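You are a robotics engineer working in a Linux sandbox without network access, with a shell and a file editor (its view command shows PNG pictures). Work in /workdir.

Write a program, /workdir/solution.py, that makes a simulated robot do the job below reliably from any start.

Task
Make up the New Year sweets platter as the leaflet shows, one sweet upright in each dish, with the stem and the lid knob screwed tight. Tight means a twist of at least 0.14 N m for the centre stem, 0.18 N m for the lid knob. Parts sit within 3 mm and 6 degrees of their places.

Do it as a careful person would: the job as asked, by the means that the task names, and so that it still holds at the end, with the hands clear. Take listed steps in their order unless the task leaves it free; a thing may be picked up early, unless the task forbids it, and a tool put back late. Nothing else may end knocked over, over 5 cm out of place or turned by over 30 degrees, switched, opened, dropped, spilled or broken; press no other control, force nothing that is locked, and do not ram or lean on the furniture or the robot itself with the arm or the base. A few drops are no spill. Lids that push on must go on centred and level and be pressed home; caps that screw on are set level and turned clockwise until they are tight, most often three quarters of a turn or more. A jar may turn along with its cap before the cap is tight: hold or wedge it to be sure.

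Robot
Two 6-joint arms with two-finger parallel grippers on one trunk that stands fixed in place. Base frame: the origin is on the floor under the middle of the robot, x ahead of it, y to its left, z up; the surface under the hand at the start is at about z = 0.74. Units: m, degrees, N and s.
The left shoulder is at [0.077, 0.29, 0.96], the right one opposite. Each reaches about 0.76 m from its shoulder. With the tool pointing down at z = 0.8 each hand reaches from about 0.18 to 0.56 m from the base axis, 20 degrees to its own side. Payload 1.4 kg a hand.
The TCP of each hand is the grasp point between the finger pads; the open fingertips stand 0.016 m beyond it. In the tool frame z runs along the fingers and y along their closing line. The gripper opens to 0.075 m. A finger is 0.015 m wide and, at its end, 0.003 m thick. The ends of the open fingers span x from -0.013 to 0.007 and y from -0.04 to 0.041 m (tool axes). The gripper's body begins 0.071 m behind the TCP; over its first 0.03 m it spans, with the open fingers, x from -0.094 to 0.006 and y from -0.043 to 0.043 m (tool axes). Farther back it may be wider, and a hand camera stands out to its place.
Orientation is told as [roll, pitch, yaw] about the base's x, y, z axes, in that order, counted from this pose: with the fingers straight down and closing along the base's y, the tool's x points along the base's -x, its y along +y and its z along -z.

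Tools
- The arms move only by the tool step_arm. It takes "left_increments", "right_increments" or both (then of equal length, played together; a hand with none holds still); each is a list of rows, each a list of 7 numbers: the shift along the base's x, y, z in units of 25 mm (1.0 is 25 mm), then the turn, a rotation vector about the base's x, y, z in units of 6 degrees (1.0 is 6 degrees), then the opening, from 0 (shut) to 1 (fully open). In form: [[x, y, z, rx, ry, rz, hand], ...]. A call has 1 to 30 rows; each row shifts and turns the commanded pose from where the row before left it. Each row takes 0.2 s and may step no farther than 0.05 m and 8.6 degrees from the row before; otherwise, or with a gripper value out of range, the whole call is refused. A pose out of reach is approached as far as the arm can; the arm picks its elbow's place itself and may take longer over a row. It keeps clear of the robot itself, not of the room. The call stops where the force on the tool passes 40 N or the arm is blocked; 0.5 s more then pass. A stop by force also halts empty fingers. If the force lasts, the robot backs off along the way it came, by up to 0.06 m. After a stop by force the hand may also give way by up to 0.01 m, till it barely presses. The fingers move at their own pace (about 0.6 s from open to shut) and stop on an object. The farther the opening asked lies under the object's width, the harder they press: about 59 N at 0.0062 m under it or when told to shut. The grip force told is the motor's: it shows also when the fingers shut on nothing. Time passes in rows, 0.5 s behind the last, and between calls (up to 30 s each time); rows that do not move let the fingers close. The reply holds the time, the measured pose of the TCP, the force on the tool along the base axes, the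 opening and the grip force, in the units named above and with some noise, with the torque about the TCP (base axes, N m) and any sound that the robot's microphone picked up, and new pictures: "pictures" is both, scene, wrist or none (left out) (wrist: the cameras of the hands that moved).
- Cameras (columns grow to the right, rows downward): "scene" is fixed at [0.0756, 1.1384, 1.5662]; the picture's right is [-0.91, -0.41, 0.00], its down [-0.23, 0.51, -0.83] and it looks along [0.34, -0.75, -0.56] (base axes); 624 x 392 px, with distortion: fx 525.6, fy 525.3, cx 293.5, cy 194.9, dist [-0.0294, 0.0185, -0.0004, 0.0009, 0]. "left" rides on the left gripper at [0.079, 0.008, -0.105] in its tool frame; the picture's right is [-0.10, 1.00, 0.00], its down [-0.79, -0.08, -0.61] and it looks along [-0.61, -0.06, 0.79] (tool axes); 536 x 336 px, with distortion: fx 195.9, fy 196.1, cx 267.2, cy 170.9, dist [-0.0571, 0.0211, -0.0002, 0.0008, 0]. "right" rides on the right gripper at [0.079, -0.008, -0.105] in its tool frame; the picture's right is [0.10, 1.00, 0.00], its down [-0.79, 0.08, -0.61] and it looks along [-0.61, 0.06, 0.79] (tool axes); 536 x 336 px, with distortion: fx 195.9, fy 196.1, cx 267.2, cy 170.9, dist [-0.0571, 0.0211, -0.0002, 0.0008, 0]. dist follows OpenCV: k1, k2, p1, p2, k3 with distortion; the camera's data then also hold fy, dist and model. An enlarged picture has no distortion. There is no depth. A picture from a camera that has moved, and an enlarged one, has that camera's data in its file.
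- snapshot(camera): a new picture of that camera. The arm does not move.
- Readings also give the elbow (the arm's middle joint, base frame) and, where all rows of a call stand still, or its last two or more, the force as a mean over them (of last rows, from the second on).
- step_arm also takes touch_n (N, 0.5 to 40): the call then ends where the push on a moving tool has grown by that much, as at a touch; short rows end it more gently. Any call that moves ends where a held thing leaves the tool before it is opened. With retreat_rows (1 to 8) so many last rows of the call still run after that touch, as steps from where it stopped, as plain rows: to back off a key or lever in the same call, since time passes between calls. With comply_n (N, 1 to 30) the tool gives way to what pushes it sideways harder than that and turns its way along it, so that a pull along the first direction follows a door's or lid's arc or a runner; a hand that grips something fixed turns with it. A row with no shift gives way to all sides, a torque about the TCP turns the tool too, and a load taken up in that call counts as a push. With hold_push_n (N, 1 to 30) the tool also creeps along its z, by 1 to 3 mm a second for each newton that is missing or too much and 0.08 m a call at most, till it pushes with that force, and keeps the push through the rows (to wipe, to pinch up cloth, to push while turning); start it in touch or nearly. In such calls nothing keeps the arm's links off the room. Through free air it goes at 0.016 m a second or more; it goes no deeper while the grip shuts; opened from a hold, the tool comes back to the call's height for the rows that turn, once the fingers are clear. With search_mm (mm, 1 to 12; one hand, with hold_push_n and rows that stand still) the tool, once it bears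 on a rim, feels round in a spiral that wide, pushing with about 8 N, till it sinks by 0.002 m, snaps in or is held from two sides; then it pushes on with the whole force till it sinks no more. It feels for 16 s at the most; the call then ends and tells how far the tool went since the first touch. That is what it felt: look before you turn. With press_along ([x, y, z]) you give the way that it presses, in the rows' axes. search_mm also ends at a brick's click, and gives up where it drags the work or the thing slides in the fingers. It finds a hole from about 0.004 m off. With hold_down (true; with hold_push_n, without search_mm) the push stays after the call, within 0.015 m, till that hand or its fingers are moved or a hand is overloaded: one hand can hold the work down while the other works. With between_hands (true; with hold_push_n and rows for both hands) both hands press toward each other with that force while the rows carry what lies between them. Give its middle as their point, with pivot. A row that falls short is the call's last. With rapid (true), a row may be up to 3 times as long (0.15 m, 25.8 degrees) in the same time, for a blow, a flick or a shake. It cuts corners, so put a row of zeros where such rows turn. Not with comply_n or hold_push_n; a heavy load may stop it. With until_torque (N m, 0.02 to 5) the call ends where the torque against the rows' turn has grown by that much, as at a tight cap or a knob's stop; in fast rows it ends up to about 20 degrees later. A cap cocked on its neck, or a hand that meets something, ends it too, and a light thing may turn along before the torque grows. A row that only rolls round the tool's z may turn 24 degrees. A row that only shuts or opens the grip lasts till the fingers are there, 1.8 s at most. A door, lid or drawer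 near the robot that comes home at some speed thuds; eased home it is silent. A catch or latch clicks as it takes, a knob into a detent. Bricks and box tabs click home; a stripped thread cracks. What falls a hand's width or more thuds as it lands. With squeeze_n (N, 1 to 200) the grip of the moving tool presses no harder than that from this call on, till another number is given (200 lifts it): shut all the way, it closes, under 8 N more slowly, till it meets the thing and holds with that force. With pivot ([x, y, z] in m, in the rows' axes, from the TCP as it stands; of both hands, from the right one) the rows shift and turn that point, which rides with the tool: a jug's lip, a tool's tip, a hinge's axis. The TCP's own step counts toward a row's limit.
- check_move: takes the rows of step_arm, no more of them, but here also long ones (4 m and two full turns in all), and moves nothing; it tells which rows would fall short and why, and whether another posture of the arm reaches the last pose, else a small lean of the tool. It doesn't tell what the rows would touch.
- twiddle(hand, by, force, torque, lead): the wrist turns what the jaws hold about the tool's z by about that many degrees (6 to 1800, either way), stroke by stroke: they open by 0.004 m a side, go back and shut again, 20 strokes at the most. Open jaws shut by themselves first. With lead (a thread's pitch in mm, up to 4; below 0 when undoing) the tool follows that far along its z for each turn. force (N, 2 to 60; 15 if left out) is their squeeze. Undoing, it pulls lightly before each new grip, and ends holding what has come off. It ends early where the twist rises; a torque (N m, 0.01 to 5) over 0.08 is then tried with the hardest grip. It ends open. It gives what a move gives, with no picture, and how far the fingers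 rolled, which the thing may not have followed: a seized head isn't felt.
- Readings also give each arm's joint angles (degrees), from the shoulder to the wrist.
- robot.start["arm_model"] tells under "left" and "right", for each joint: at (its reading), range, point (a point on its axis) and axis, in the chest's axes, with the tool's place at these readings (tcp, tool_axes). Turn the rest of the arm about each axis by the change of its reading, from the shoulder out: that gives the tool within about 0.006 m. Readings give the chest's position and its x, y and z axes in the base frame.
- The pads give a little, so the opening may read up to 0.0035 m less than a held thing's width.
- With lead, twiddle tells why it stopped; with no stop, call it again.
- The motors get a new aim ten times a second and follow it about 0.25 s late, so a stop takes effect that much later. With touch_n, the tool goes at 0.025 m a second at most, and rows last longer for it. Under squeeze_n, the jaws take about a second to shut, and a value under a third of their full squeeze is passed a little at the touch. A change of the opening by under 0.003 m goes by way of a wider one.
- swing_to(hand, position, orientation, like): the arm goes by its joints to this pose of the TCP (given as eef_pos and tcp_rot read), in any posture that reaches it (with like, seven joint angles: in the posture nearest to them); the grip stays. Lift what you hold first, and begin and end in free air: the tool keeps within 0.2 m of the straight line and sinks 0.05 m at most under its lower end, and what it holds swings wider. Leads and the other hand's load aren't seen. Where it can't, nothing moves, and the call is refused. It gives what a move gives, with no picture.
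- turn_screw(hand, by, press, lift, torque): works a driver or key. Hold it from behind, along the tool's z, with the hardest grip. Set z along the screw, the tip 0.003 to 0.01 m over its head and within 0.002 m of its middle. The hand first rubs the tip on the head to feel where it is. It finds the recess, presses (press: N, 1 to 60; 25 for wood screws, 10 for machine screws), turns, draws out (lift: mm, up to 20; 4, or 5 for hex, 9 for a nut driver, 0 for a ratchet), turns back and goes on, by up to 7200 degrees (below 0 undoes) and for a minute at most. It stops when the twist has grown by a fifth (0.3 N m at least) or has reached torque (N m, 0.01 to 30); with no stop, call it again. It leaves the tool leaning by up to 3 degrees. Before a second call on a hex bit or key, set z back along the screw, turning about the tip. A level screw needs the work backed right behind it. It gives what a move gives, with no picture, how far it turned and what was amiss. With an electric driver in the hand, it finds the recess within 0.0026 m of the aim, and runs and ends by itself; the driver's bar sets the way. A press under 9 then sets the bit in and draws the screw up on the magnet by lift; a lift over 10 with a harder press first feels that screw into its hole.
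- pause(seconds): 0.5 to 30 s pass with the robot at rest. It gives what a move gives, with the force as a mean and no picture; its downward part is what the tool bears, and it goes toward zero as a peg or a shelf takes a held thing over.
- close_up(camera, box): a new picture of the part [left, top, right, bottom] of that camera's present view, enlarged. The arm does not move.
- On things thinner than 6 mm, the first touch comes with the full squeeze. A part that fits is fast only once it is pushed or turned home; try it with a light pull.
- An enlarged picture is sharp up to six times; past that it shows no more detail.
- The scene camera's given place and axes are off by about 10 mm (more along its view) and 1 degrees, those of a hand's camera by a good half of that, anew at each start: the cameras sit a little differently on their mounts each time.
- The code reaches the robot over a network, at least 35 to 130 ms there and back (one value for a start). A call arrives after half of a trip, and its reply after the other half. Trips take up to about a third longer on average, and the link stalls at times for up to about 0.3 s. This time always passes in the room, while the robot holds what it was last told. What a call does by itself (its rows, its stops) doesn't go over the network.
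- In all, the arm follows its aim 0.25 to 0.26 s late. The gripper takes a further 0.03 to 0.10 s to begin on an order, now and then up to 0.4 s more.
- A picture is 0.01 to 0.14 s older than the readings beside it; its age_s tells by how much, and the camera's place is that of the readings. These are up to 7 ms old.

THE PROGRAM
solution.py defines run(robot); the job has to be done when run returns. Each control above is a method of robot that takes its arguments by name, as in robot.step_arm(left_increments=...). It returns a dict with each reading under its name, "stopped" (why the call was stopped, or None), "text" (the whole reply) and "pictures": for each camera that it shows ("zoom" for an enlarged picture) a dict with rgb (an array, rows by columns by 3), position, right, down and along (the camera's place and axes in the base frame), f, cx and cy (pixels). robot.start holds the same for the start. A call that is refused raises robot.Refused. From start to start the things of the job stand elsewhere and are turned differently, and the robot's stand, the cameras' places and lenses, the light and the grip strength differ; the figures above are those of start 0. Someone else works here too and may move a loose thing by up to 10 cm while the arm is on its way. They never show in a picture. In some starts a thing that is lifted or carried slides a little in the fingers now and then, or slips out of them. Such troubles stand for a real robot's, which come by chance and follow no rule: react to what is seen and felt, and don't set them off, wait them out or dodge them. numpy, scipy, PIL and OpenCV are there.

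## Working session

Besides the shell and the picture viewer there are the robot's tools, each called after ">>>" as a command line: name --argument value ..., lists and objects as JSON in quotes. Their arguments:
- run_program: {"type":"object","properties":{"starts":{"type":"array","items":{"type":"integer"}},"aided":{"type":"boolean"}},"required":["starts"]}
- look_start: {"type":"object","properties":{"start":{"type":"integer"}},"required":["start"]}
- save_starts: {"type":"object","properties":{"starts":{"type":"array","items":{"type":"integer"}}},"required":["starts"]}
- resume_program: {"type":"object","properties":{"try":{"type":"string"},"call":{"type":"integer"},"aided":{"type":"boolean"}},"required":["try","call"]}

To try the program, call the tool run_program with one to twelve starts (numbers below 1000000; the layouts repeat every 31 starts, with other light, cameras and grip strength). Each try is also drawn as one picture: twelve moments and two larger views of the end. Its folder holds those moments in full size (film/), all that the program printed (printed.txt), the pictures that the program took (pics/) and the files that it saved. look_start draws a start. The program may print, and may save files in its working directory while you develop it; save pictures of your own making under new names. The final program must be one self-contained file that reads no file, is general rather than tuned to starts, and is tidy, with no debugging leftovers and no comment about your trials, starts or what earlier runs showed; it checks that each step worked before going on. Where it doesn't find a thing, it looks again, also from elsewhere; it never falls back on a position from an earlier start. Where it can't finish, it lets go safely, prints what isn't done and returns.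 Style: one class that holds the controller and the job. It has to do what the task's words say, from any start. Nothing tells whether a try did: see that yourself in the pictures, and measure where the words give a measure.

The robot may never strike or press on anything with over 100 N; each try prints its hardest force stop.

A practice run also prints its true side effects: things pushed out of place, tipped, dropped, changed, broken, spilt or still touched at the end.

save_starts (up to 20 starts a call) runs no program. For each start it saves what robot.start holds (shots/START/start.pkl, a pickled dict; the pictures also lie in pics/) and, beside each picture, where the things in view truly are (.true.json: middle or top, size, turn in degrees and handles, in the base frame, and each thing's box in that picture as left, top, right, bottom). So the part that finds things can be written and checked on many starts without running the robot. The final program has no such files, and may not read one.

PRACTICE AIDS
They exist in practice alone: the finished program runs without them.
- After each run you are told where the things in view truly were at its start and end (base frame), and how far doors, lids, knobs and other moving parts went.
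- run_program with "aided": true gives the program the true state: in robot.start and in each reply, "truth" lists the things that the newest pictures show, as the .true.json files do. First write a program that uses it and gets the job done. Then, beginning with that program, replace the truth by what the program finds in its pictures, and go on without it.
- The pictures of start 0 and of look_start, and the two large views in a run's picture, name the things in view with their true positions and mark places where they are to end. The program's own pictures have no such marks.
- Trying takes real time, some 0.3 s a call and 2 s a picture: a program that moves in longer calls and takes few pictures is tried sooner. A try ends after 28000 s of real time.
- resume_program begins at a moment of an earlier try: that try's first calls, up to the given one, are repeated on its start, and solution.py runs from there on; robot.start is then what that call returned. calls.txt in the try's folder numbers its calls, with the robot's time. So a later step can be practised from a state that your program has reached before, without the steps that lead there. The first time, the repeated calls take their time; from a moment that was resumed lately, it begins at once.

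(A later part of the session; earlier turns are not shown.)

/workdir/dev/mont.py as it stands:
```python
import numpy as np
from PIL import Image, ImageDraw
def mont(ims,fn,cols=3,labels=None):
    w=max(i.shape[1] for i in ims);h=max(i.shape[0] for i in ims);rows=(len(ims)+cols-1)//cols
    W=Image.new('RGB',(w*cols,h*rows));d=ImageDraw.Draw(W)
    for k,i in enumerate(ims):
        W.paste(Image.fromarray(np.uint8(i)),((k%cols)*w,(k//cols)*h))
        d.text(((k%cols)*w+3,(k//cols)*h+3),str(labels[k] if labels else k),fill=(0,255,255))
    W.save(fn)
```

```bash
cd /workdir && cat dev/spy.py dev/build.py dev/resume.py dev/mock.py dev/ed.py dev/load.py dev/exp9.py; ls runs
```

```text
# ================================================================ DEV HOOKS
import pickle, sys, time, traceback, functools
np.set_printoptions(linewidth=200, suppress=True, precision=4)
KIND={'round platter':('platter',90),'cream petal dish':('cream',90),'green petal dish':('green',90),'jelly cup':('jelly',0),'chocolate ingot':('ingot',0),'platter lid':('lid',0),'centre stem':('stem',0),'lid knob':('knob',0)}
class Spy:
    def __init__(s,robot):
        s.robot=robot;s.start=robot.start;s.Refused=robot.Refused;s.log=[];s.last=robot.start;s.truth=robot.start.get('truth',[]);s.n=0
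    def __getattr__(s,name):
        def call(**k):
            s.n+=1
            r=getattr(s.robot,name)(**k)
            s.log.append((name,k,{a:({c:{d:e for d,e in p.items() if d!='rgb'} for c,p in b.items()} if a=='pictures' else b) for a,b in r.items()}))
            if 'left_eef_pos' in r: s.last=r
            if r.get('truth') and r.get('pictures'): s.truth=r['truth']
            if r.get('stopped'): say('   !! stop:',r['stopped'][:150])
            if r.get('sound') or 'sound' in r.get('text','').lower(): say('   !! sound:',[l for l in r['text'].split('\n') if 'sound' in l.lower()])
            return r
        return call
DEV=SimpleNamespace(spy=None,out=sys.stdout,depth=0,job=None)
def say(*a): print(f'{DEV.spy.n:4d} {DEV.spy.last["time"]:6.1f}',' '*DEV.depth,*a,file=DEV.out,flush=True)
def truth_of(kind,T):
    c=[t for t in DEV.spy.truth if KIND.get(t['name'],(0,))[0]==kind]
    if not c or T is None: return 'no truth'
    t=min(c,key=lambda t:np.hypot(*(np.array(t['centre'][:2])-T[:2,3])))
    mid=apply(T,[0,0,dict(stem=.034,lid=.025).get(kind,.013)]);f=KINDS[kind].folds
    return 'err mm %s z %.1f yaw %.1f tilt est %.1f true %s'%(((mid[:2]-t['centre'][:2])*1e3).round(1),(T[2,3]-t['foot_top_z'][0])*1e3,0 if f==24 else wrapped(heading(T)/DEG-t['yaw']-KIND[t['name']][1],360/f),lean_of(T)/DEG,t['tilt'])
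def fT(T): return 'None' if T is None else '[%.1f %.1f %.1f y%.0f]'%(T[0,3]*1e3,T[1,3]*1e3,(T[2,3]-TABLE)*1e3,heading(T)/DEG)
def hook_(name,before=None,after=None):
    f=getattr(Job,name)
    @functools.wraps(f)
    def g(self,*a,**k):
        if before: say(name,before(self,*a,**k))
        DEV.depth+=1
        try: r=f(self,*a,**k)
        finally: DEV.depth-=1
        if after: say(name,'->',after(self,r,*a,**k))
        return r
    setattr(Job,name,g)
def ft(arm): r=DEV.spy.last;return 'F %s M %s w %.4f'%(r[arm.side+'_ft_force'],r[arm.side+'_ft_torque'],arm.width)
def fmove(m): return f'{m.arm.side} {m.thing.kind}#{m.thing.number} {fT(m.source)} to {fT(m.goal)} {"seat" if m.seat else "spot"} strain {m.strain:.2f} tilt {np.arccos(-m.grasp.tool[2,2])/DEG:.0f} at {(m.grasp.tool[:2,3]*1e3).round()}'
def all_things(j):
    DEV.spy.truth=getattr(DEV,'all',DEV.spy.start.get('truth',[]))
    return ''.join(f'\n      {t.kind}#{t.number} {"LOST" if t.lost else fT(t.T)} {truth_of(t.kind,t.T)}' for t in j.things)+''.join(f'\n      {a.side} {(a.errors[:6]/DEG).round(1)} {(a.errors[6:9]*1e3).round(1)} {(a.errors[9:12]/DEG).round(2)} {(a.errors[12:15]*1e3).round(1)} {(a.errors[15:]/DEG).round(2)}' for a in j.arms.values())
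hook_('make_out',after=lambda j,r,v:all_things(j))
hook_('check_fingers',after=lambda j,r,a:f'{a.side} {(a.errors[6:9]*1e3).round(1)} {(a.errors[9:12]/DEG).round(2)}')
hook_('carry',before=lambda j,m:fmove(m))
hook_('drag',before=lambda j,g:fT(j.platter.T)+' to '+fT(g),after=lambda j,r,g:fT(j.platter.T)+truth_of('platter',j.platter.T))
hook_('hook',before=lambda j,t:fT(t.T))
hook_('recover',before=lambda j:'')
hook_('screw_down',before=lambda j,t:t.kind)
hook_('pick',after=lambda j,r,m:ft(m.arm))
hook_('measure',after=None)
hook_('recognise',after=lambda j,r,v,t:f'{t.kind} {r} {fT(t.T)} {truth_of(t.kind,t.T)}')
hook_('look_after',after=lambda j,r,v,t:f'{t.kind} {fT(t.T)} {truth_of(t.kind,t.T)}')
_ch=Job.check_hold
def ch_(j,a):
    h=a.held;_ch(j,a);T=j.tool(a);say('check_hold',f'change {(step_between(T@h,T@a.held)/np.repeat([1e-3,DEG],3)).round(1)} {truth_of(a.thing.kind,T@a.held)}')
Job.check_hold=ch_
def _n(j,*a,**k): DEV.n0=DEV.spy.n
_trim=Job.trim
def trim_(j,arm,point,goal,within,landing=False):
    n=DEV.spy.n;b=apply(j.tool(arm),point)-goal;_trim(j,arm,point,goal,within,landing);say('trim',(b*1e3).round(1),'->',((apply(j.tool(arm),point)-goal)*1e3).round(1),DEV.spy.n-n,'calls')
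Job.trim=trim_
hook_('nod',after=lambda j,r,a,p,z:f'{(apply(j.tool(a),p)[2]-z)*1e3:.1f} mm over aim, at {(apply(j.tool(a),p)*1e3).round(1)} '+ft(a))
hook_('tighten',after=lambda j,r,a,*x:f'{bool(r)} q6 {a.q[5]/DEG:.1f} '+ft(a))
hook_('clasp',after=lambda j,r,a,*x:f'q6 {a.q[5]/DEG:.1f} z {(j.tool(a)[2,3]-TABLE)*1e3:.1f} '+ft(a))
class Cap(BaseException): pass
DEV.mishaps=0;DEV.states={};DEV.max_mishaps=5;DEV.max_time=1900
_rec=Job.recover
def rec_(j):
    DEV.mishaps+=1
    if DEV.mishaps>DEV.max_mishaps: raise Cap()
    _rec(j)
Job.recover=rec_
def checkpoint(name):
    f=getattr(Job,name)
    def g(j,*a):
        if DEV.spy.last['time']>DEV.max_time: raise Cap()
        S={k:v for k,v in vars(j).items() if k not in('robot','room')};S['room_z']=zlib.compress(j.room.tobytes())
        DEV.states[DEV.spy.n]=(name,a,pickle.dumps(S));say('==',name,*a);return f(j,*a)
    setattr(Job,name,g)
import zlib,base64
checkpoint('advance');checkpoint('draw_platter')
def restored(state):
    name,a,S=state;S=pickle.loads(S);j=Job.__new__(Job);j.room=np.frombuffer(zlib.decompress(S.pop('room_z')),np.float32).reshape(MAP_SIZE).copy();vars(j).update(S);j.robot=DEV.spy
    for arm in j.arms.values():
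        for m in [arm.move] if arm.move else []: m.grasp=min(GRASPS[m.thing.kind],key=lambda g:np.abs(g.tool-m.grasp.tool).sum())
    j.survey=lambda:True
    if name=='advance': j.draw_platter=lambda:True
    return j
def run(robot):
    DEV.spy=Spy(robot);DEV.out=open('out.txt','w');t0=time.process_time()
    globals()['print']=lambda *a,**k:(__import__('builtins').print(*a,**k),'file' in k or say('PRINT',*a))
    try:
        DEV.job=restored(pickle.loads(zlib.decompress(base64.b64decode(STATE)))) if 'STATE' in globals() else Job(DEV.spy)
        (globals().get('experiment') or Job.work)(DEV.job)
    except Cap: print('CAPPED')
    except BaseException:
        traceback.print_exc(file=DEV.out);raise
    finally:
        say('end; cpu',round(time.process_time()-t0))
        pickle.dump(dict(start={k:v for k,v in robot.start.items()},log=DEV.spy.log,states=DEV.states),open('log.pkl','wb'));DEV.out.close()
"""build.py [final] [extra.py ...]"""
import sys,glob
src=''.join(open(f).read() for f in sorted(glob.glob('/workdir/src/[a-e]_*.py')))
if 'final' not in sys.argv:
    src+=open('/workdir/dev/spy.py').read()+''.join(open(f).read() for f in sys.argv[1:])
open('/workdir/solution.py','w').write(src)
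"""resume.py RUN CALL: appends that checkpoint to solution.py (build first)."""
import sys,pickle,zlib,base64
S=pickle.load(open(f'/workdir/runs/{sys.argv[1]}/log.pkl','rb'))['states']
if len(sys.argv)<3: print({n:(s[0],s[1]) for n,s in S.items()})
else: open('/workdir/solution.py','a').write('\nSTATE=%r\n'%base64.b64encode(zlib.compress(pickle.dumps(S[int(sys.argv[2])]))))
"""Planner-level mock: ideal arms, true perception."""
import sys;sys.path.insert(0,'/workdir/dev')
from load import *
import load
from scipy.spatial.transform import Rotation as Rot
exec(open('/workdir/dev/spy.py').read(),vars(load));from load import *
def layout(st):
    tr=json.load(open(glob.glob(f'/workdir/shots/{st}/pics/*scene.true.json')[0]))['things']
    for f in glob.glob(f'/workdir/shots/{st}/pics/*t.true.json')+glob.glob(f'/workdir/shots/{st+31}/pics/*.true.json'):
        tr+=[t for t in json.load(open(f))['things'] if not any(u['name']==t['name'] and np.allclose(u['centre'],t['centre'],atol=.01) for u in tr)]
    return [(KIND[t['name']][0],standing(t['centre'][:2],(t['yaw']+KIND[t['name']][1])*DEG)) for t in tr if t['name'] in KIND]
class Robot:
    class Refused(Exception): pass
    def __init__(s,st):
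        s.start=pickle.load(open(f'/workdir/shots/{st}/start.pkl','rb'));s.T={h:read_pose(s.start,h) for h in SIDES};s.w={h:.075 for h in SIDES};s.t=0;s.turn=0
    def reply(s,stop=None):
        r=dict(s.start,time=round(s.t,1),stopped=stop,text='')
        for h in SIDES:
            q=joints_at(h,s.T[h])
            r[h+'_eef_pos']=s.T[h][:3,3].round(4);r[h+'_tcp_rot']=Rot.from_matrix(s.T[h][:3,:3]@DOWN).as_euler('xyz',degrees=True).round(1);r[h+'_joint angles']=np.insert(q/DEG,2,0).round(1);r[h+'_grip_width']=s.w[h];r[h+'_ft_torque']=[0,0,.5]
        return r
    def step_arm(s,**k):
        stop=None
        for h in SIDES:
            assert len(k.get(h+'_increments',[0]))in range(1,31)
            for row in k.get(h+'_increments',[]):
                assert np.linalg.norm(row[:3])<=2 and np.linalg.norm(row[3:6])<=8.6/6 and 0<=row[6]<=1,row
                s.T[h]=moved(s.T[h],np.r_[np.array(row[:3])*.025,np.array(row[3:6])*6*DEG]);s.t+=.2
                a=DEV.job.arms[h];s.w[h]=row[6]*.075 or (SCREW_GRASPS[s.screw].width if s.screw else a.move.grasp.width if a.move else 0)
        if 'until_torque' in k:
            s.turn+=1;stop='torque' if s.turn>3 else None
        json.dumps(k);s.t+=.6;return s.reply(stop)
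    screw=None
LEAF={0:-.015,3:-.01,12:-.015,17:.015,11:.015}
def main(st,verbose):
    L=layout(st);r=Robot(st);DEV.spy=Spy(r);DEV.out=sys.stdout if verbose else open(f'/workdir/tmp/mock{st}.txt','w');ev=[]
    class J(Job):
        def look(s,arm,around=None): return SimpleNamespace(arm=arm,tool=s.tool(arm))
        def check_fingers(s,arm): pass
        def leaflet_in(s,views): return standing(s.platter.T[:2,3]+[.155,LEAF.get(st,0)])
        def refresh(s,view,reach=0): return {t.number for t in s.things}
        def measure(s,view,thing,T,*a): return SimpleNamespace(T=T)
        def check_hold(s,arm): pass
        def recognise(s,view,thing): thing.lost=False;return True
        def make_out(s,views):
            for k,T in L:
                t=next(t for t in s.things if t.kind==k and t.lost);t.T,t.lost=T,False
            for t in s.things:
                if t.lost: ev.append('MISSING '+t.kind)
            s.things=[t for t in s.things if not t.lost]
        def advance(s,kind): return True if not any(t.kind==kind for t in s.things) else Job.advance(s,kind)
        def carry(s,m): ev.append(f'{m.thing.kind[:2]}{m.arm.side[0].upper()}{"" if m.seat else "*"}{m.strain:.1f}');Job.carry(s,m)
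        def hook(s,t): ev.append('HOOK');Job.hook(s,t)
        def drag(s,g): ev.append(f'drag{s.platter.T[:2,3].round(2)}{g[:2,3].round(2)}');Job.drag(s,g)
        def screw_down(s,t): r.screw=t.kind;r.turn=0;Job.screw_down(s,t);r.screw=None
    DEV.max_time=1e9
    t0=time.time();DEV.job=J(DEV.spy);DEV.job.work();print(st,' '.join(ev),'| calls',DEV.spy.n,'sim',round(r.t),'cpu',round(time.time()-t0),flush=True)
if __name__=='__main__':
    for st in [a for a in sys.argv[1:] if a!='v']: main(int(st),'v' in sys.argv)
def sub(p,*pairs):
    p='/workdir/'+p;s=open(p).read()
    for a,b in zip(pairs[::2],pairs[1::2]):
        assert s.count(a)==1,(p,a,s.count(a));s=s.replace(a,b)
    open(p,'w').write(s)
def between(p,a,b,new):
    p='/workdir/'+p;s=open(p).read();assert s.count(a)==1,(a,s.count(a));i=s.index(a);j=s.index(b,i+1) if b else len(s);open(p,'w').write(s[:i]+new+s[j:])
A,B,C,D,E='src/a_geometry.py src/b_shapes.py src/c_vision.py src/d_plan.py src/e_job.py'.split()
import os,sys,glob,json,pickle,time
sys.path.insert(0,'/workdir/dev')
for f in sorted(glob.glob('/workdir/src/[a-e]_*.py')):
    exec(compile(open(f).read(),f,'exec'),globals())
np.set_printoptions(linewidth=200,suppress=True,precision=4)
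def experiment(j):
    from scipy.spatial.transform import Rotation as Rot
    rng=np.random.default_rng(1);data=[]
    for side,tilt in (('right',38),('left',10)):
        arm=j.arms[side];arm.opening=.024
        T=pose([.43,.03,TABLE+.15],tool_axes(bearing(side,pose([.43,.03,0])),tilt*DEG));j.travel(arm,T)
        q0=readings_for(side,T,arm.errors)
        def bands(tag):
            out=[]
            for s in (1,-1,1,-1):
                j.send(arm,[q0-s*3*DEG]*2+[q0+s*a*DEG for a in (-1.5,0,1,1.5,2,2)]);out.append((q0+s*2*DEG-arm.q)/DEG)
            out=np.array(out);say(tag,'half',((out[0::2]-out[1::2])/2).round(2).tolist(),'mid',((out[0::2]+out[1::2]).mean(0)/2).round(2))
        bands('before')
        P=forward(side,q0);r=j.robot.swing_to(hand=side,position=P[:3,3].tolist(),orientation=Rot.from_matrix(P[:3,:3]@DOWN).as_euler('xyz',degrees=True).tolist());j.note(r);arm.aim=P
        say(r['text'][:200].replace('\n',' | '),((arm.q-q0)/DEG).round(2));bands('after ')
        say('model',(friction_lag(side,q0)/DEG).round(2))
        w=np.array([0,0,0,1,1,0])*DEG;e2=np.eye(6)[1]*DEG;e1=np.eye(6)[0]*DEG
        j.send(arm,[q0]*2)
        for name,wr,sh in (('fast',[0,-2.5,-2.5,.8,.8,.8,0,0,0,0],[-3,-3,-3,-3,-3,0,1,1.4,1.8,1.8]),
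                           ('ramp',[0,-2.5,-2.5,0,.4,.8,.8,.8,0,0,0,0],[-3,-3,-3,-3,-3,-3,-3,0,1,1.4,1.8,1.8]),
                           ('keep',[0,-2.5,-2.5,0,.4,.8,.8,.8,.8,.8],[-3,-3,-3,-3,-3,0,1,1.4,1.8,1.8])):
            res=[]
            for k in range(9):
                d=rng.uniform(-.8,.8,6)*w;d[0]=rng.uniform(-.4,.4)*DEG*(name=='keep')
                j.send(arm,[q0+d+a*(w+e1*.45*(name=='keep'))+b*e2 for a,b in zip(wr,sh)]);res.append((arm.q-q0-d)/DEG)
            res=np.array(res);say(side,name,'mean',res[1:].mean(0).round(2),'sd',res[1:].std(0).round(3),'first',(res[0]-res[1:].mean(0)).round(2),'j4',res[:,3].round(2))
002_start0
003_start0
004_start0
004_start3
004_start5
005_start3
006_start0
006_start5
007_start5
008_start5
008_start8
009_start0
009_start12
009_start17
009_start3
009_start8
011_start0
011_start12
011_start3
012_start0
012_start12
012_start3
013_start12
013_start3
014_start12
014_start3
015_start0
015_start12
016_start0
016_start12
017_start0
017_start12
017_start17
017_start3
017_start4
017_start8
018_start12
018_start17
018_start3
```

```bash
cd /workdir && grep -v -E "trim|nod|clasp" runs/017_start4/out.txt | cut -c1-200 | sed -n 20,200p
```

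```text
      lid#14 [677.7 -368.0 0.0 y0] err mm [ 0.7 -4. ] z 0.0 yaw 0.0 tilt est 0.0 true 0
      knob#15 [382.8 -230.0 0.0 y-0] err mm [-3.2 -3. ] z 0.0 yaw 0.0 tilt est 0.0 true 0
      left [-0.   0.3 -1.1  2.  -0.9  3.6] [-2.4  3.5 -4.2] [-0.05  0.03 -0.35] [-0.7  5.5 -8.5] [ 0.1  -1.29]
      right [-0.4 -0.5 -0.4  1.9 -1.5 -0.3] [ 8.7 -0.6 -1.7] [ 0.44 -0.1   0.04] [ 0.7 -5.5 -6.3] [-0.05 -0.76]
  38   70.5  == draw_platter
  38   70.5  carry left jelly#8 [412.6 124.8 0.0 y-30] to [420.0 310.0 0.0 y0] spot strain 0.10 tilt 10 at [-4.  0.]
  41  107.6    look_after -> jelly [415.5 124.6 0.0 y-30] err mm [ 0.5 -0.4] z 0.0 yaw 0.0 tilt est 0.0 true 0
  45  114.8   pick -> F [0.6, -1.0, 1.1] M [-0.01, 0.04, 0.0] w 0.0434
  47  118.5   check_hold change [ 1.2  0.1  0.7  0.  -0.  -0. ] err mm [ 1.6 -0.4] z -0.5 yaw 0.0 tilt est 0.1 true 0
  54  129.3  == draw_platter
  54  129.3  carry right jelly#9 [437.2 -23.5 0.0 y30] to [390.0 -125.0 0.0 y30] spot strain 0.10 tilt 10 at [-4.  0.]
  57  139.0    look_after -> jelly [439.0 -25.5 0.0 y30] err mm [-1.  -3.5] z 0.0 yaw 0.0 tilt est 0.0 true 0
  62  147.2   pick -> F [2.0, 1.4, -0.1] M [-0.02, 0.02, 0.03] w 0.0431
  64  149.8   check_hold change [ 0.2  0.5  1.1  0.  -0.   0. ] err mm [-0.8 -1.2] z -0.1 yaw 0.0 tilt est 0.6 true 1
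  71  160.5  == draw_platter
  71  160.5  carry left ingot#13 [435.6 49.7 0.0 y-108] to [495.0 310.0 0.0 y0] spot strain 0.22 tilt 10 at [-4.  0.]
  74  171.1    look_after -> ingot [433.0 50.0 0.0 y-106] err mm [-3. -1.] z 0.0 yaw 0.8 tilt est 0.0 true 0
  80  180.5   pick -> F [0.3, -0.1, -0.6] M [0.02, 0.01, -0.01] w 0.0307
  82  185.9   check_hold change [ 2.6  0.8  0.3  0.  -0.  -1.8] err mm [1.1 0.2] z 1.1 yaw -0.7 tilt est 0.7 true 8
  89  196.4  == draw_platter
  89  196.4  drag [602.2 9.4 0.0 y-0] to [470.0 30.0 0.0 y-0]
  91  201.9    look_after -> platter [601.6 10.3 0.0 y0] err mm [-3.4  0.3] z 0.0 yaw 0.0 tilt est 0.0 true 0
  95  208.3   pick -> F [-0.6, -0.3, 1.3] M [-0.01, -0.08, 0.15] w 0.0085
 100  218.7   recognise -> platter True [473.1 28.3 0.0 y-2] err mm [-2.9 -2.7] z 0.0 yaw 0.2 tilt est 0.0 true 0
 100  218.7  drag -> [473.1 28.3 0.0 y-2]err mm [-2.9 -2.7] z 0.0 yaw 0.2 tilt est 0.0 true 0
 100  218.7  == draw_platter
 100  218.7  == advance stem
 100  218.7  carry right stem#1 [550.9 -145.6 0.0 y15] to [473.1 28.3 11.5 y43] seat strain 0.10 tilt 20 at [-6.  0.]
 103  229.9    look_after -> stem [552.3 -144.8 0.0 y15] err mm [-0.7 -2.8] z 0.0 yaw 0.0 tilt est 0.0 true 0
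 111  242.2   pick -> F [1.9, -0.2, -0.2] M [0.01, 0.01, -0.01] w 0.0243
 113  245.6   look_after -> platter [474.2 25.7 0.0 y-2] err mm [-1.8 -5.3] z 0.0 yaw 0.1 tilt est 0.0 true 0
 114  245.6   check_hold change [ 0.2  0.2  0.6 -0.  -0.  -0. ] err mm [-1.3 -3.3] z -0.7 yaw 0.0 tilt est 0.2 true 0
 139  279.9   look_after -> stem [471.7 25.8 16.7 y43] err mm [-4.1 -5. ] z 0.7 yaw 0.0 tilt est 0.4 true 0
 139  279.9  == advance stem
 139  279.9  screw_down stem
 142  290.5   look_after -> platter [474.8 33.7 0.0 y-2] err mm [-1.2  2.7] z 0.0 yaw 0.4 tilt est 0.0 true 0
 269  561.6      !! stop: stopped in row 7 (left hand): the torque grew by the amount asked; the commanded pose is now the measured one
 284  576.3   tighten -> True q6 -1.2 F [1.4, -2.6, 8.1] M [0.15, -0.14, 0.42] w 0.0225
 288  580.9   look_after -> stem [469.4 31.8 12.3 y39] err mm [-3.3 -1.2] z 0.3 yaw 0.0 tilt est 0.6 true 0
 288  580.9  == advance stem
 288  580.9  == advance cream
 288  580.9  carry left cream#2 [448.1 215.0 0.0 y100] to [533.7 25.6 6.0 y-6] seat strain 0.72 tilt 30 at [ -7. -30.]
 290  586.6    look_after -> cream [445.6 212.9 0.0 y100] err mm [ -7.4 -10.1] z 0.0 yaw -0.5 tilt est 0.0 true 0
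 294  593.8   pick -> F [-0.3, -0.9, 1.3] M [-0.03, 0.0, -0.02] w 0.0022
 296  600.2   look_after -> platter [469.8 34.1 0.0 y-6] err mm [-3.2  1.1] z 0.0 yaw -0.0 tilt est 0.0 true 0
 297  600.2   check_hold change [ 8.4 -6.4 -1.6 -0.1  0.5 -0.3] err mm [-3.5  0.7] z 1.9 yaw -0.8 tilt est 1.7 true 2
 311  617.4   look_after -> cream [532.9 27.5 6.3 y-6] err mm [-4.8  0.4] z 0.3 yaw -0.5 tilt est 1.2 true 0
 311  617.4  == advance cream
 311  617.4  carry left cream#3 [568.2 218.6 0.0 y-178] to [442.9 93.7 6.0 y114] seat strain 0.35 tilt 10 at [41.  4.]
 313  623.2    look_after -> cream [568.3 219.4 0.0 y-178] err mm [-3.7 -0.6] z 0.0 yaw -0.0 tilt est 0.0 true 0
 318  631.6   pick -> F [-0.3, -0.9, 0.1] M [-0.01, -0.01, 0.0] w 0.0032
 320  637.0   look_after -> platter [471.3 34.9 0.0 y-6] err mm [-1.7  1.9] z 0.0 yaw -0.0 tilt est 0.0 true 0
 321  637.0   check_hold change [-0.   1.   0.2  0.5  0.1 -1.7] err mm [-0.2  2. ] z 0.1 yaw 0.3 tilt est 1.1 true 1
 329  647.8   look_after -> cream [441.2 94.3 6.7 y114] err mm [-2.4 -0.6] z 0.7 yaw 0.2 tilt est 1.5 true 0
 329  647.8  PRINT Trying again: the cream dish doesn't sit in its place.
 329  647.8  recover 
 332  652.6  == advance cream
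 332  652.6  carry left cream#3 [441.2 94.3 6.7 y114] to [444.7 93.5 6.0 y114] seat strain 0.27 tilt 20 at [41.  6.]
 334  654.9    look_after -> cream [441.9 94.4 6.7 y114] err mm [-1.8 -0.5] z 0.7 yaw 0.1 tilt est 1.2 true 0
 340  664.3   pick -> F [-0.3, 0.6, 0.6] M [0.05, 0.03, 0.0] w 0.0030
 342  666.9   look_after -> platter [470.8 30.8 0.0 y-7] err mm [-2.2 -3.2] z 0.0 yaw -0.5 tilt est 0.0 true 0
 343  666.9   check_hold change [ 1.5  1.8  0.9  0.3 -1.4 -1.5] err mm [-2.1 -2. ] z 1.5 yaw 0.3 tilt est 0.5 true 1
 350  676.4   look_after -> cream [441.7 93.3 7.0 y113] err mm [-2.1 -0.5] z 1.0 yaw 0.2 tilt est 1.3 true 0
 350  676.4  == advance cream
 350  676.4  carry left cream#4 [691.3 219.6 0.0 y-177] to [432.0 -20.3 6.0 y-126] seat strain 0.97 tilt 45 at [  5. -37.]
 352  680.7    look_after -> cream [692.2 217.9 0.0 y-179] err mm [-2.8 -3.1] z 0.0 yaw -1.9 tilt est 0.0 true 0
 359  693.0   pick -> F [0.0, 0.8, -0.3] M [-0.01, -0.02, 0.03] w 0.0022
 361  698.9   look_after -> platter [472.2 33.3 0.0 y-4] err mm [-0.8 -0.7] z 0.0 yaw 2.5 tilt est 0.0 true 0
 362  698.9   check_hold change [-1.1  1.  -0.3  0.3 -0.4 -1.3] err mm [-1.1  0.4] z 1.1 yaw -1.1 tilt est 1.2 true 1
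 556  930.8  PRINT Trying again: the cream dish doesn't go in.
 556  930.8  recover 
 558  936.9   check_hold change [-1.1 -0.2 -0.8  0.6  1.4  0.9] err mm [-1.7 -0.8] z 4.0 yaw -0.8 tilt est 2.0 true 2
 572  955.1  == advance cream
 572  955.1  carry left cream#4 [691.3 219.6 0.0 y-177] to [436.0 -21.3 6.0 y-124] seat strain 0.98 tilt 45 at [  5. -37.]
 574  957.2    look_after -> cream [692.9 221.3 0.0 y179] err mm [-2.1  2.3] z 0.0 yaw -0.7 tilt est 0.0 true 0
 579  965.9   pick -> F [-4.6, -0.6, 0.7] M [0.01, 0.0, 0.0] w 0.0020
 581  971.9   look_after -> platter [472.1 33.9 0.0 y-3] err mm [-0.9 -0.1] z 0.0 yaw 3.0 tilt est 0.0 true 0
 582  971.9   check_hold change [-0.1 -0.9 -1.8 -1.5  2.9  0.3] err mm [ 0.2 -1. ] z 5.0 yaw 0.7 tilt est 4.1 true 4
 619 1024.8   look_after -> cream [430.1 -21.5 6.8 y-126] err mm [-4.  -2.5] z 0.8 yaw 0.2 tilt est 0.5 true 0
 619 1024.8  PRINT Trying again: the cream dish doesn't sit in its place.
 619 1024.8  recover 
 622 1029.8  == advance cream
 622 1029.8  carry left cream#4 [430.1 -21.5 6.8 y-126] to [432.6 -22.4 6.0 y-125] seat strain 0.11 tilt 20 at [41. -6.]
 624 1033.3    look_after -> cream [429.1 -20.1 7.2 y-126] err mm [-4.6 -1.3] z 1.2 yaw -0.1 tilt est 1.3 true 0
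 629 1041.4   pick -> F [0.7, -1.1, -0.5] M [0.03, 0.01, -0.06] w 0.0031
 631 1044.6   look_after -> platter [470.4 33.3 0.0 y-6] err mm [-2.6 -0.7] z 0.0 yaw 0.3 tilt est 0.0 true 0
 632 1044.6   check_hold change [ 0.6 -1.9  0.4 -0.8 -0.8  1.4] err mm [-2.2 -0.7] z 1.8 yaw -1.0 tilt est 0.7 true 1
 639 1054.0   look_after -> cream [430.4 -19.4 6.4 y-125] err mm [-3.7  0.6] z 0.4 yaw 0.0 tilt est 0.4 true 0
 639 1054.0  == advance cream
 639 1054.0  == advance green
 639 1054.0  carry left green#5 [461.9 468.4 0.0 y-170] to [507.2 87.3 6.0 y54] seat strain 0.24 tilt 20 at [41.  6.]
 642 1062.5    look_after -> green [461.6 471.0 0.0 y-170] err mm [-0.4  3. ] z 0.0 yaw -0.9 tilt est 0.0 true 0
 650 1074.6   pick -> F [0.2, -0.1, -0.1] M [-0.01, 0.02, -0.02] w 0.0027
 653 1082.8   look_after -> platter [469.3 34.2 0.0 y-6] err mm [-3.7  0.2] z 0.0 yaw 0.1 tilt est 0.0 true 0
 654 1082.8   check_hold change [ 1.5 -2.4 -1.4 -1.6  0.  -0.8] err mm [-1.3 -2.4] z -0.2 yaw -1.0 tilt est 1.4 true 1
 674 1114.5   look_after -> green [507.5 88.7 4.5 y54] err mm [-4.3 -0.2] z -1.5 yaw -1.0 tilt est 1.0 true 0
 674 1114.5  == advance green
 674 1114.5  carry left green#6 [577.6 359.9 0.0 y-14] to [402.3 41.8 6.0 y174] seat strain 1.10 tilt 38 at [ 36. -31.]
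 676 1119.6    look_after -> green [586.3 363.1 0.0 y-16] err mm [-5.7 -3.9] z 0.0 yaw -3.4 tilt est 0.0 true 0
 683 1130.6   pick -> F [1.4, -0.2, 0.0] M [-0.01, 0.01, -0.02] w 0.0025
 686 1139.6   look_after -> platter [470.2 35.2 0.0 y-6] err mm [-2.8  1.2] z 0.0 yaw 0.3 tilt est 0.0 true 0
 687 1139.6   check_hold change [ 0.9 -6.9 -0.6  0.8  0.8  6.9] err mm [-0.7 -4.8] z 2.1 yaw -0.8 tilt est 3.0 true 2
 836 1325.1   look_after -> green [405.3 45.1 8.6 y175] err mm [-2.7  0.7] z 3.6 yaw 3.3 tilt est 2.7 true 6
 836 1325.1  == advance green
 836 1325.1  hook [734.2 391.2 0.0 y47]
 839 1335.2   look_after -> green [731.5 392.6 0.0 y49] err mm [-3.5  0.6] z 0.0 yaw 0.2 tilt est 0.0 true 0
 844 1349.1  recognise -> green True [651.3 382.0 0.0 y49] err mm [-2.7  1. ] z 0.0 yaw -0.1 tilt est 0.0 true 0
 844 1349.1  == advance green
 844 1349.1  carry left green#7 [651.3 382.0 0.0 y49] to [555.0 220.0 0.0 y-60] spot strain 0.95 tilt 38 at [ -8. -29.]
 846 1353.0    look_after -> green [651.3 383.0 0.0 y49] err mm [-2.7  2. ] z 0.0 yaw -0.1 tilt est 0.0 true 0
 851 1361.0   pick -> F [-0.1, 0.1, -0.1] M [0.02, 0.0, 0.0] w 0.0024
 853 1366.0   check_hold change [ 0.2 -4.2 -2.8 -2.9  0.4  1.2] err mm [-1.4 -1. ] z 3.1 yaw 0.9 tilt est 2.7 true 3
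 860 1376.5  == advance green
 860 1376.5  carry left green#7 [555.0 220.0 0.0 y-60] to [495.2 -22.6 6.0 y-67] seat strain 1.02 tilt 38 at [ 36. -31.]
 862 1381.2    look_after -> green [554.9 222.0 0.0 y-61] err mm [-2.1 -0. ] z 0.0 yaw -0.2 tilt est 0.0 true 0
 867 1389.0   pick -> F [-1.9, 1.1, -0.2] M [0.0, -0.02, -0.03] w 0.0032
 869 1393.8   look_after -> platter [471.3 36.3 0.0 y-6] err mm [-1.7  2.3] z 0.0 yaw 0.2 tilt est 0.0 true 0
 870 1393.8   check_hold change [ 6.   4.4 -0.5  1.4 -0.6  1.8] err mm [4. 6.] z 0.6 yaw -0.0 tilt est 1.6 true 1
 878 1405.0   look_after -> green [494.6 -29.0 5.0 y-66] err mm [-5.4 -1. ] z -1.0 yaw 0.3 tilt est 0.3 true 0
 878 1405.0  == advance green
 878 1405.0  == advance jelly
 878 1405.0  carry left jelly#8 [418.9 311.3 0.0 y0] to [533.3 24.3 8.0 y-66] seat strain 0.33 tilt 30 at [-7.  0.]
 880 1410.7    look_after -> jelly [419.0 309.8 0.0 y0] err mm [ 1.  -0.2] z 0.0 yaw 0.0 tilt est 0.0 true 0
 885 1419.5   pick -> F [-0.8, 0.5, -0.9] M [-0.04, -0.01, -0.04] w 0.0430
 887 1424.5   look_after -> platter [471.2 35.3 0.0 y-6] err mm [-1.8  1.3] z 0.0 yaw 0.2 tilt est 0.0 true 0
 888 1424.5   check_hold change [ 0.2 -0.5  0.2 -0.  -0.   0. ] err mm [-2.6  1.7] z 2.9 yaw 0.0 tilt est 0.6 true 1
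 897 1436.3   look_after -> jelly [539.6 26.5 9.1 y-66] err mm [-4.5 -2.1] z -0.9 yaw 0.0 tilt est 1.6 true 0
 897 1436.3  PRINT Trying again: the jelly cup doesn't sit in its place.
 897 1436.3  recover 
 900 1441.2  == advance jelly
 900 1441.2  PRINT Giving up: no grasp takes the jelly cup to its place.
 900 1441.2  recover 
 905 1451.9  PRINT Not done: jelly cup, jelly cup, jelly cup, chocolate ingot, chocolate ingot, chocolate ingot, lid, lid knob.
 905 1451.9  end; cpu 102
```

```bash
cd /workdir && awk '$1>=885 && $1<=898' runs/017_start4/out.txt | cut -c1-200; awk '$1>=869 && $1<=878' runs/017_start4/out.txt | cut -c1-200; awk '$1>=687 && $1<=720' runs/017_start4/out.txt | cut -c1-200; cat dev/replay.py dev/vis.py; ls runs/017_start4 runs/017_start4/pics | head -30
```

```text
 885 1419.5   pick -> F [-0.8, 0.5, -0.9] M [-0.04, -0.01, -0.04] w 0.0430
 887 1424.5   look_after -> platter [471.2 35.3 0.0 y-6] err mm [-1.8  1.3] z 0.0 yaw 0.2 tilt est 0.0 true 0
 888 1424.5   check_hold change [ 0.2 -0.5  0.2 -0.  -0.   0. ] err mm [-2.6  1.7] z 2.9 yaw 0.0 tilt est 0.6 true 1
 892 1430.0   trim [0.9 0.  8.2] -> [ 3.6 -2.2  9.2] 3 calls
 893 1431.8   nod -> 6.0 mm over aim, at [540.   27.3 751. ] F [-4.8, 2.7, 3.7] M [0.05, 0.0, 0.0] w 0.0430
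 897 1436.3   look_after -> jelly [539.6 26.5 9.1 y-66] err mm [-4.5 -2.1] z -0.9 yaw 0.0 tilt est 1.6 true 0
 897 1436.3  PRINT Trying again: the jelly cup doesn't sit in its place.
 897 1436.3  recover 
 869 1393.8   look_after -> platter [471.3 36.3 0.0 y-6] err mm [-1.7  2.3] z 0.0 yaw 0.2 tilt est 0.0 true 0
 870 1393.8   check_hold change [ 6.   4.4 -0.5  1.4 -0.6  1.8] err mm [4. 6.] z 0.6 yaw -0.0 tilt est 1.6 true 1
 872 1397.6   nod -> 0.9 mm over aim, at [498.4 -21.9 761.1] F [2.2, -2.2, -1.9] M [-0.03, 0.04, 0.07] w 0.0032
 873 1398.6   trim [-0.2  2.4  6.9] -> [ 2.2 -1.6  7.2] 1 calls
 874 1400.4   nod -> 2.2 mm over aim, at [500.4 -23.9 745.4] F [-3.1, 4.9, 0.5] M [0.0, 0.06, -0.06] w 0.0032
 878 1405.0   look_after -> green [494.6 -29.0 5.0 y-66] err mm [-5.4 -1. ] z -1.0 yaw 0.3 tilt est 0.3 true 0
 878 1405.0  == advance green
 878 1405.0  == advance jelly
 878 1405.0  carry left jelly#8 [418.9 311.3 0.0 y0] to [533.3 24.3 8.0 y-66] seat strain 0.33 tilt 30 at [-7.  0.]
 687 1139.6   check_hold change [ 0.9 -6.9 -0.6  0.8  0.8  6.9] err mm [-0.7 -4.8] z 2.1 yaw -0.8 tilt est 3.0 true 2
 692 1146.0   trim [ 1.3 -2.3 13.3] -> [ 6.  -3.  14.2] 4 calls
 693 1147.8   nod -> 10.7 mm over aim, at [403.9  39.7 753.9] F [-3.7, 1.6, 8.0] M [0.2, -0.03, 0.02] w 0.0025
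 694 1149.6   nod -> -5.8 mm over aim, at [403.   40.7 754.4] F [-0.9, -1.4, -3.2] M [-0.03, -0.04, -0.02] w 0.0025
 695 1151.6   nod -> -5.5 mm over aim, at [402.5  41.1 754.7] F [1.2, -0.7, -3.7] M [0.03, -0.05, -0.01] w 0.0025
 696 1153.3   nod -> -3.1 mm over aim, at [403.7  40.5 757.1] F [1.3, -0.4, -2.6] M [0.05, -0.03, 0.01] w 0.0025
 700 1157.3   trim [-0.6 -1.7  2.9] -> [ 0.7 -1.3  2.7] 4 calls
 701 1159.1   nod -> 10.2 mm over aim, at [404.6  41.3 753.4] F [-4.4, 2.0, 7.5] M [0.17, -0.05, -0.03] w 0.0025
 702 1160.9   nod -> -6.0 mm over aim, at [404.1  42.1 754.2] F [0.0, 0.3, -2.7] M [0.06, 0.01, 0.02] w 0.0025
 703 1162.7   nod -> -5.7 mm over aim, at [404.1  42.1 754.5] F [0.7, 0.6, -3.3] M [0.01, -0.04, 0.0] w 0.0025
 704 1164.5   nod -> -5.6 mm over aim, at [404.2  42.1 754.6] F [0.8, -0.7, -2.7] M [0.03, -0.01, -0.01] w 0.0025
 713 1173.3   trim [-0.2 -1.3  0.4] -> [ 0.1 -0.9  0.3] 9 calls
 714 1175.1   nod -> 10.1 mm over aim, at [404.   41.9 753.3] F [-5.3, 1.7, 7.9] M [0.21, -0.09, -0.04] w 0.0025
 715 1176.9   nod -> -6.2 mm over aim, at [403.7  42.  754. ] F [-1.1, -0.3, -3.6] M [0.03, -0.04, 0.0] w 0.0025
 716 1178.7   nod -> -6.0 mm over aim, at [403.8  42.  754.2] F [0.2, 0.1, -2.9] M [-0.02, -0.02, 0.0] w 0.0025
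 717 1180.5   nod -> -5.9 mm over aim, at [403.3  42.2 754.3] F [-1.2, 0.3, -3.1] M [0.02, -0.07, -0.02] w 0.0025
"""replay(run) re-runs a try's own solution.py on its log; returns records of every measure() call (cached in the run folder)."""
import sys,os,pickle,glob,io,contextlib,copy
import numpy as np,cv2
from types import SimpleNamespace
import functools
@functools.lru_cache(None)
def files(run):
    L=pickle.load(open(f'/workdir/runs/{run}/log.pkl','rb'))['log'];ns=[(n+1,c) for n,l in enumerate(L) for c in l[2].get('pictures') or {}]
    fs=sorted((f for f in glob.glob(f'/workdir/runs/{run}/pics/*.png') if '/000_' not in f),key=lambda f:int(os.path.basename(f).split('_')[0]))
    assert len(ns)==len(fs),(len(ns),len(fs));return dict(zip(ns,fs))
def picture(run,n,cam): return cv2.imread(files(run)[n,cam])[...,::-1].copy()
class Done(BaseException): pass
def replay(run,again=False):
    cache=f'/workdir/runs/{run}/replay.pkl'
    if os.path.exists(cache) and not again: return pickle.load(open(cache,'rb'))
    D=pickle.load(open(f'/workdir/runs/{run}/log.pkl','rb'))
    class R:
        class Refused(Exception): pass
        start=D['start'];n=0
        def __getattr__(s,name):
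            def call(**k):
                if s.n>=len(D['log']): raise Done()
                nm,_,r=D['log'][s.n];s.n+=1;assert nm==name,(s.n,nm,name)
                return dict(r,pictures={c:dict(p,rgb=picture(run,s.n,c)) for c,p in (r.get('pictures') or {}).items()})
            return call
    G={'__name__':'sol'};exec(compile(open(f'/workdir/runs/{run}/solution.py').read(),'sol','exec'),G);r=R();J=G['Job'];rec=[];views={}
    look=J.look
    def look_(j,arm,*a,**k):
        v=look(j,arm,*a,**k);v.n=r.n;v.cam='zoom' if a or k else arm.side;v.width=arm.width;views[v.n]=v;v.holding=arm.thing and arm.thing.kind;v.held=arm.held;return v
    J.look=look_;meas=J.measure
    def meas_(j,view,thing,T,spread,reach,*a,**k):
        f=meas(j,view,thing,T,spread,reach,*a,**k)
        rec.append(SimpleNamespace(n=view.n,at=r.n,kind=thing.kind,number=thing.number,guess=T,spread=spread,T=f and f.T,match=f and f.match,shown=f and f.shown,C=view.T,tool=view.tool,parts=j.parts(thing),held=thing is view.arm.thing,caller=sys._getframe(1).f_code.co_name,
            others=[(t.kind,t.T) for t in j.resting(thing)],platter=j.platter.T));return f
    J.measure=meas_;cwd=os.getcwd();os.makedirs('/tmp/replay%d'%os.getpid(),exist_ok=True);os.chdir('/tmp/replay%d'%os.getpid())
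    try:
        with contextlib.redirect_stdout(io.StringIO()): G['run'](r)
    except Done: pass
    except Exception as e: print('replay ended by',repr(e))
    os.chdir(cwd)
    out=SimpleNamespace(run=run,rec=rec,views={n:SimpleNamespace(n=n,run=run,cam=v.cam,side=v.arm.side,T=v.T,tool=v.tool,bent=v.bent,width=v.width,focal=v.focal,centre=v.centre,dist=v.dist,holding=v.holding,held=v.held,truth=D['log'][n-1][2].get('truth')) for n,v in views.items()})
    pickle.dump(out,open(cache,'wb'));return out
if __name__=='__main__':
    for run in sys.argv[1:]: print(run,len(replay(run,True).rec))
import sys;sys.path.insert(0,'/workdir/dev')
from load import *
from replay import replay,picture
from mont import mont
KIND={'round platter':('platter',90),'cream petal dish':('cream',90),'green petal dish':('green',90),'jelly cup':('jelly',0),'chocolate ingot':('ingot',0),'platter lid':('lid',0),'centre stem':('stem',0),'lid knob':('knob',0)}
def load_view(R,n,rec=None):
    v=SimpleNamespace(**vars(R.views[n]));v.rgb=picture(R.run,n,v.cam);v.image=cv2.GaussianBlur(np.float32(v.rgb),(0,0),0.6)
    if rec is not None: v.T,v.tool=rec.C,rec.tool
    v.free=beside_hand(v,v.tool,v.width);return v
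def dots(im,px,col,k=1,o=(0,0)):
    for p in px:
        if abs(p).max()<5000: cv2.circle(im,(int(round((p[0]-o[0]+.5)*k-.5)),int(round((p[1]-o[1]+.5)*k-.5))),1,col,-1)
def show(view,fits,k=1,crop=False,size=420):
    rgb=view.rgb;o=(0,0)
    if crop:
        px=np.vstack([f.pixels for f in fits]);c=(px.min(0)+px.max(0))/2;h=max(np.ptp(px,axis=0).max()*.7,15);o=np.maximum(c-h,0).astype(int);rgb=rgb[o[1]:int(c[1]+h),o[0]:int(c[0]+h)];k=size/(2*h)
    im=cv2.resize(rgb,None,fx=k,fy=k,interpolation=cv2.INTER_CUBIC)
    for f in fits: dots(im,f.pixels[f.agree],(0,255,255),k,o);dots(im,f.pixels[~f.agree],(255,0,255),k,o)
    return im
runs/017_start4:
calls.txt
film
film.png
log.pkl
out.txt
pics
printed.txt
solution.py

runs/017_start4/pics:
000_left.json
000_left.png
000_right.json
000_right.png
000_scene.json
000_scene.png
004_zoom.json
004_zoom.png
005_left.json
005_left.png
007_left.json
007_left.png
010_left.json
010_left.png
012_left.json
012_left.png
015_left.json
015_left.png
017_zoom.json
```

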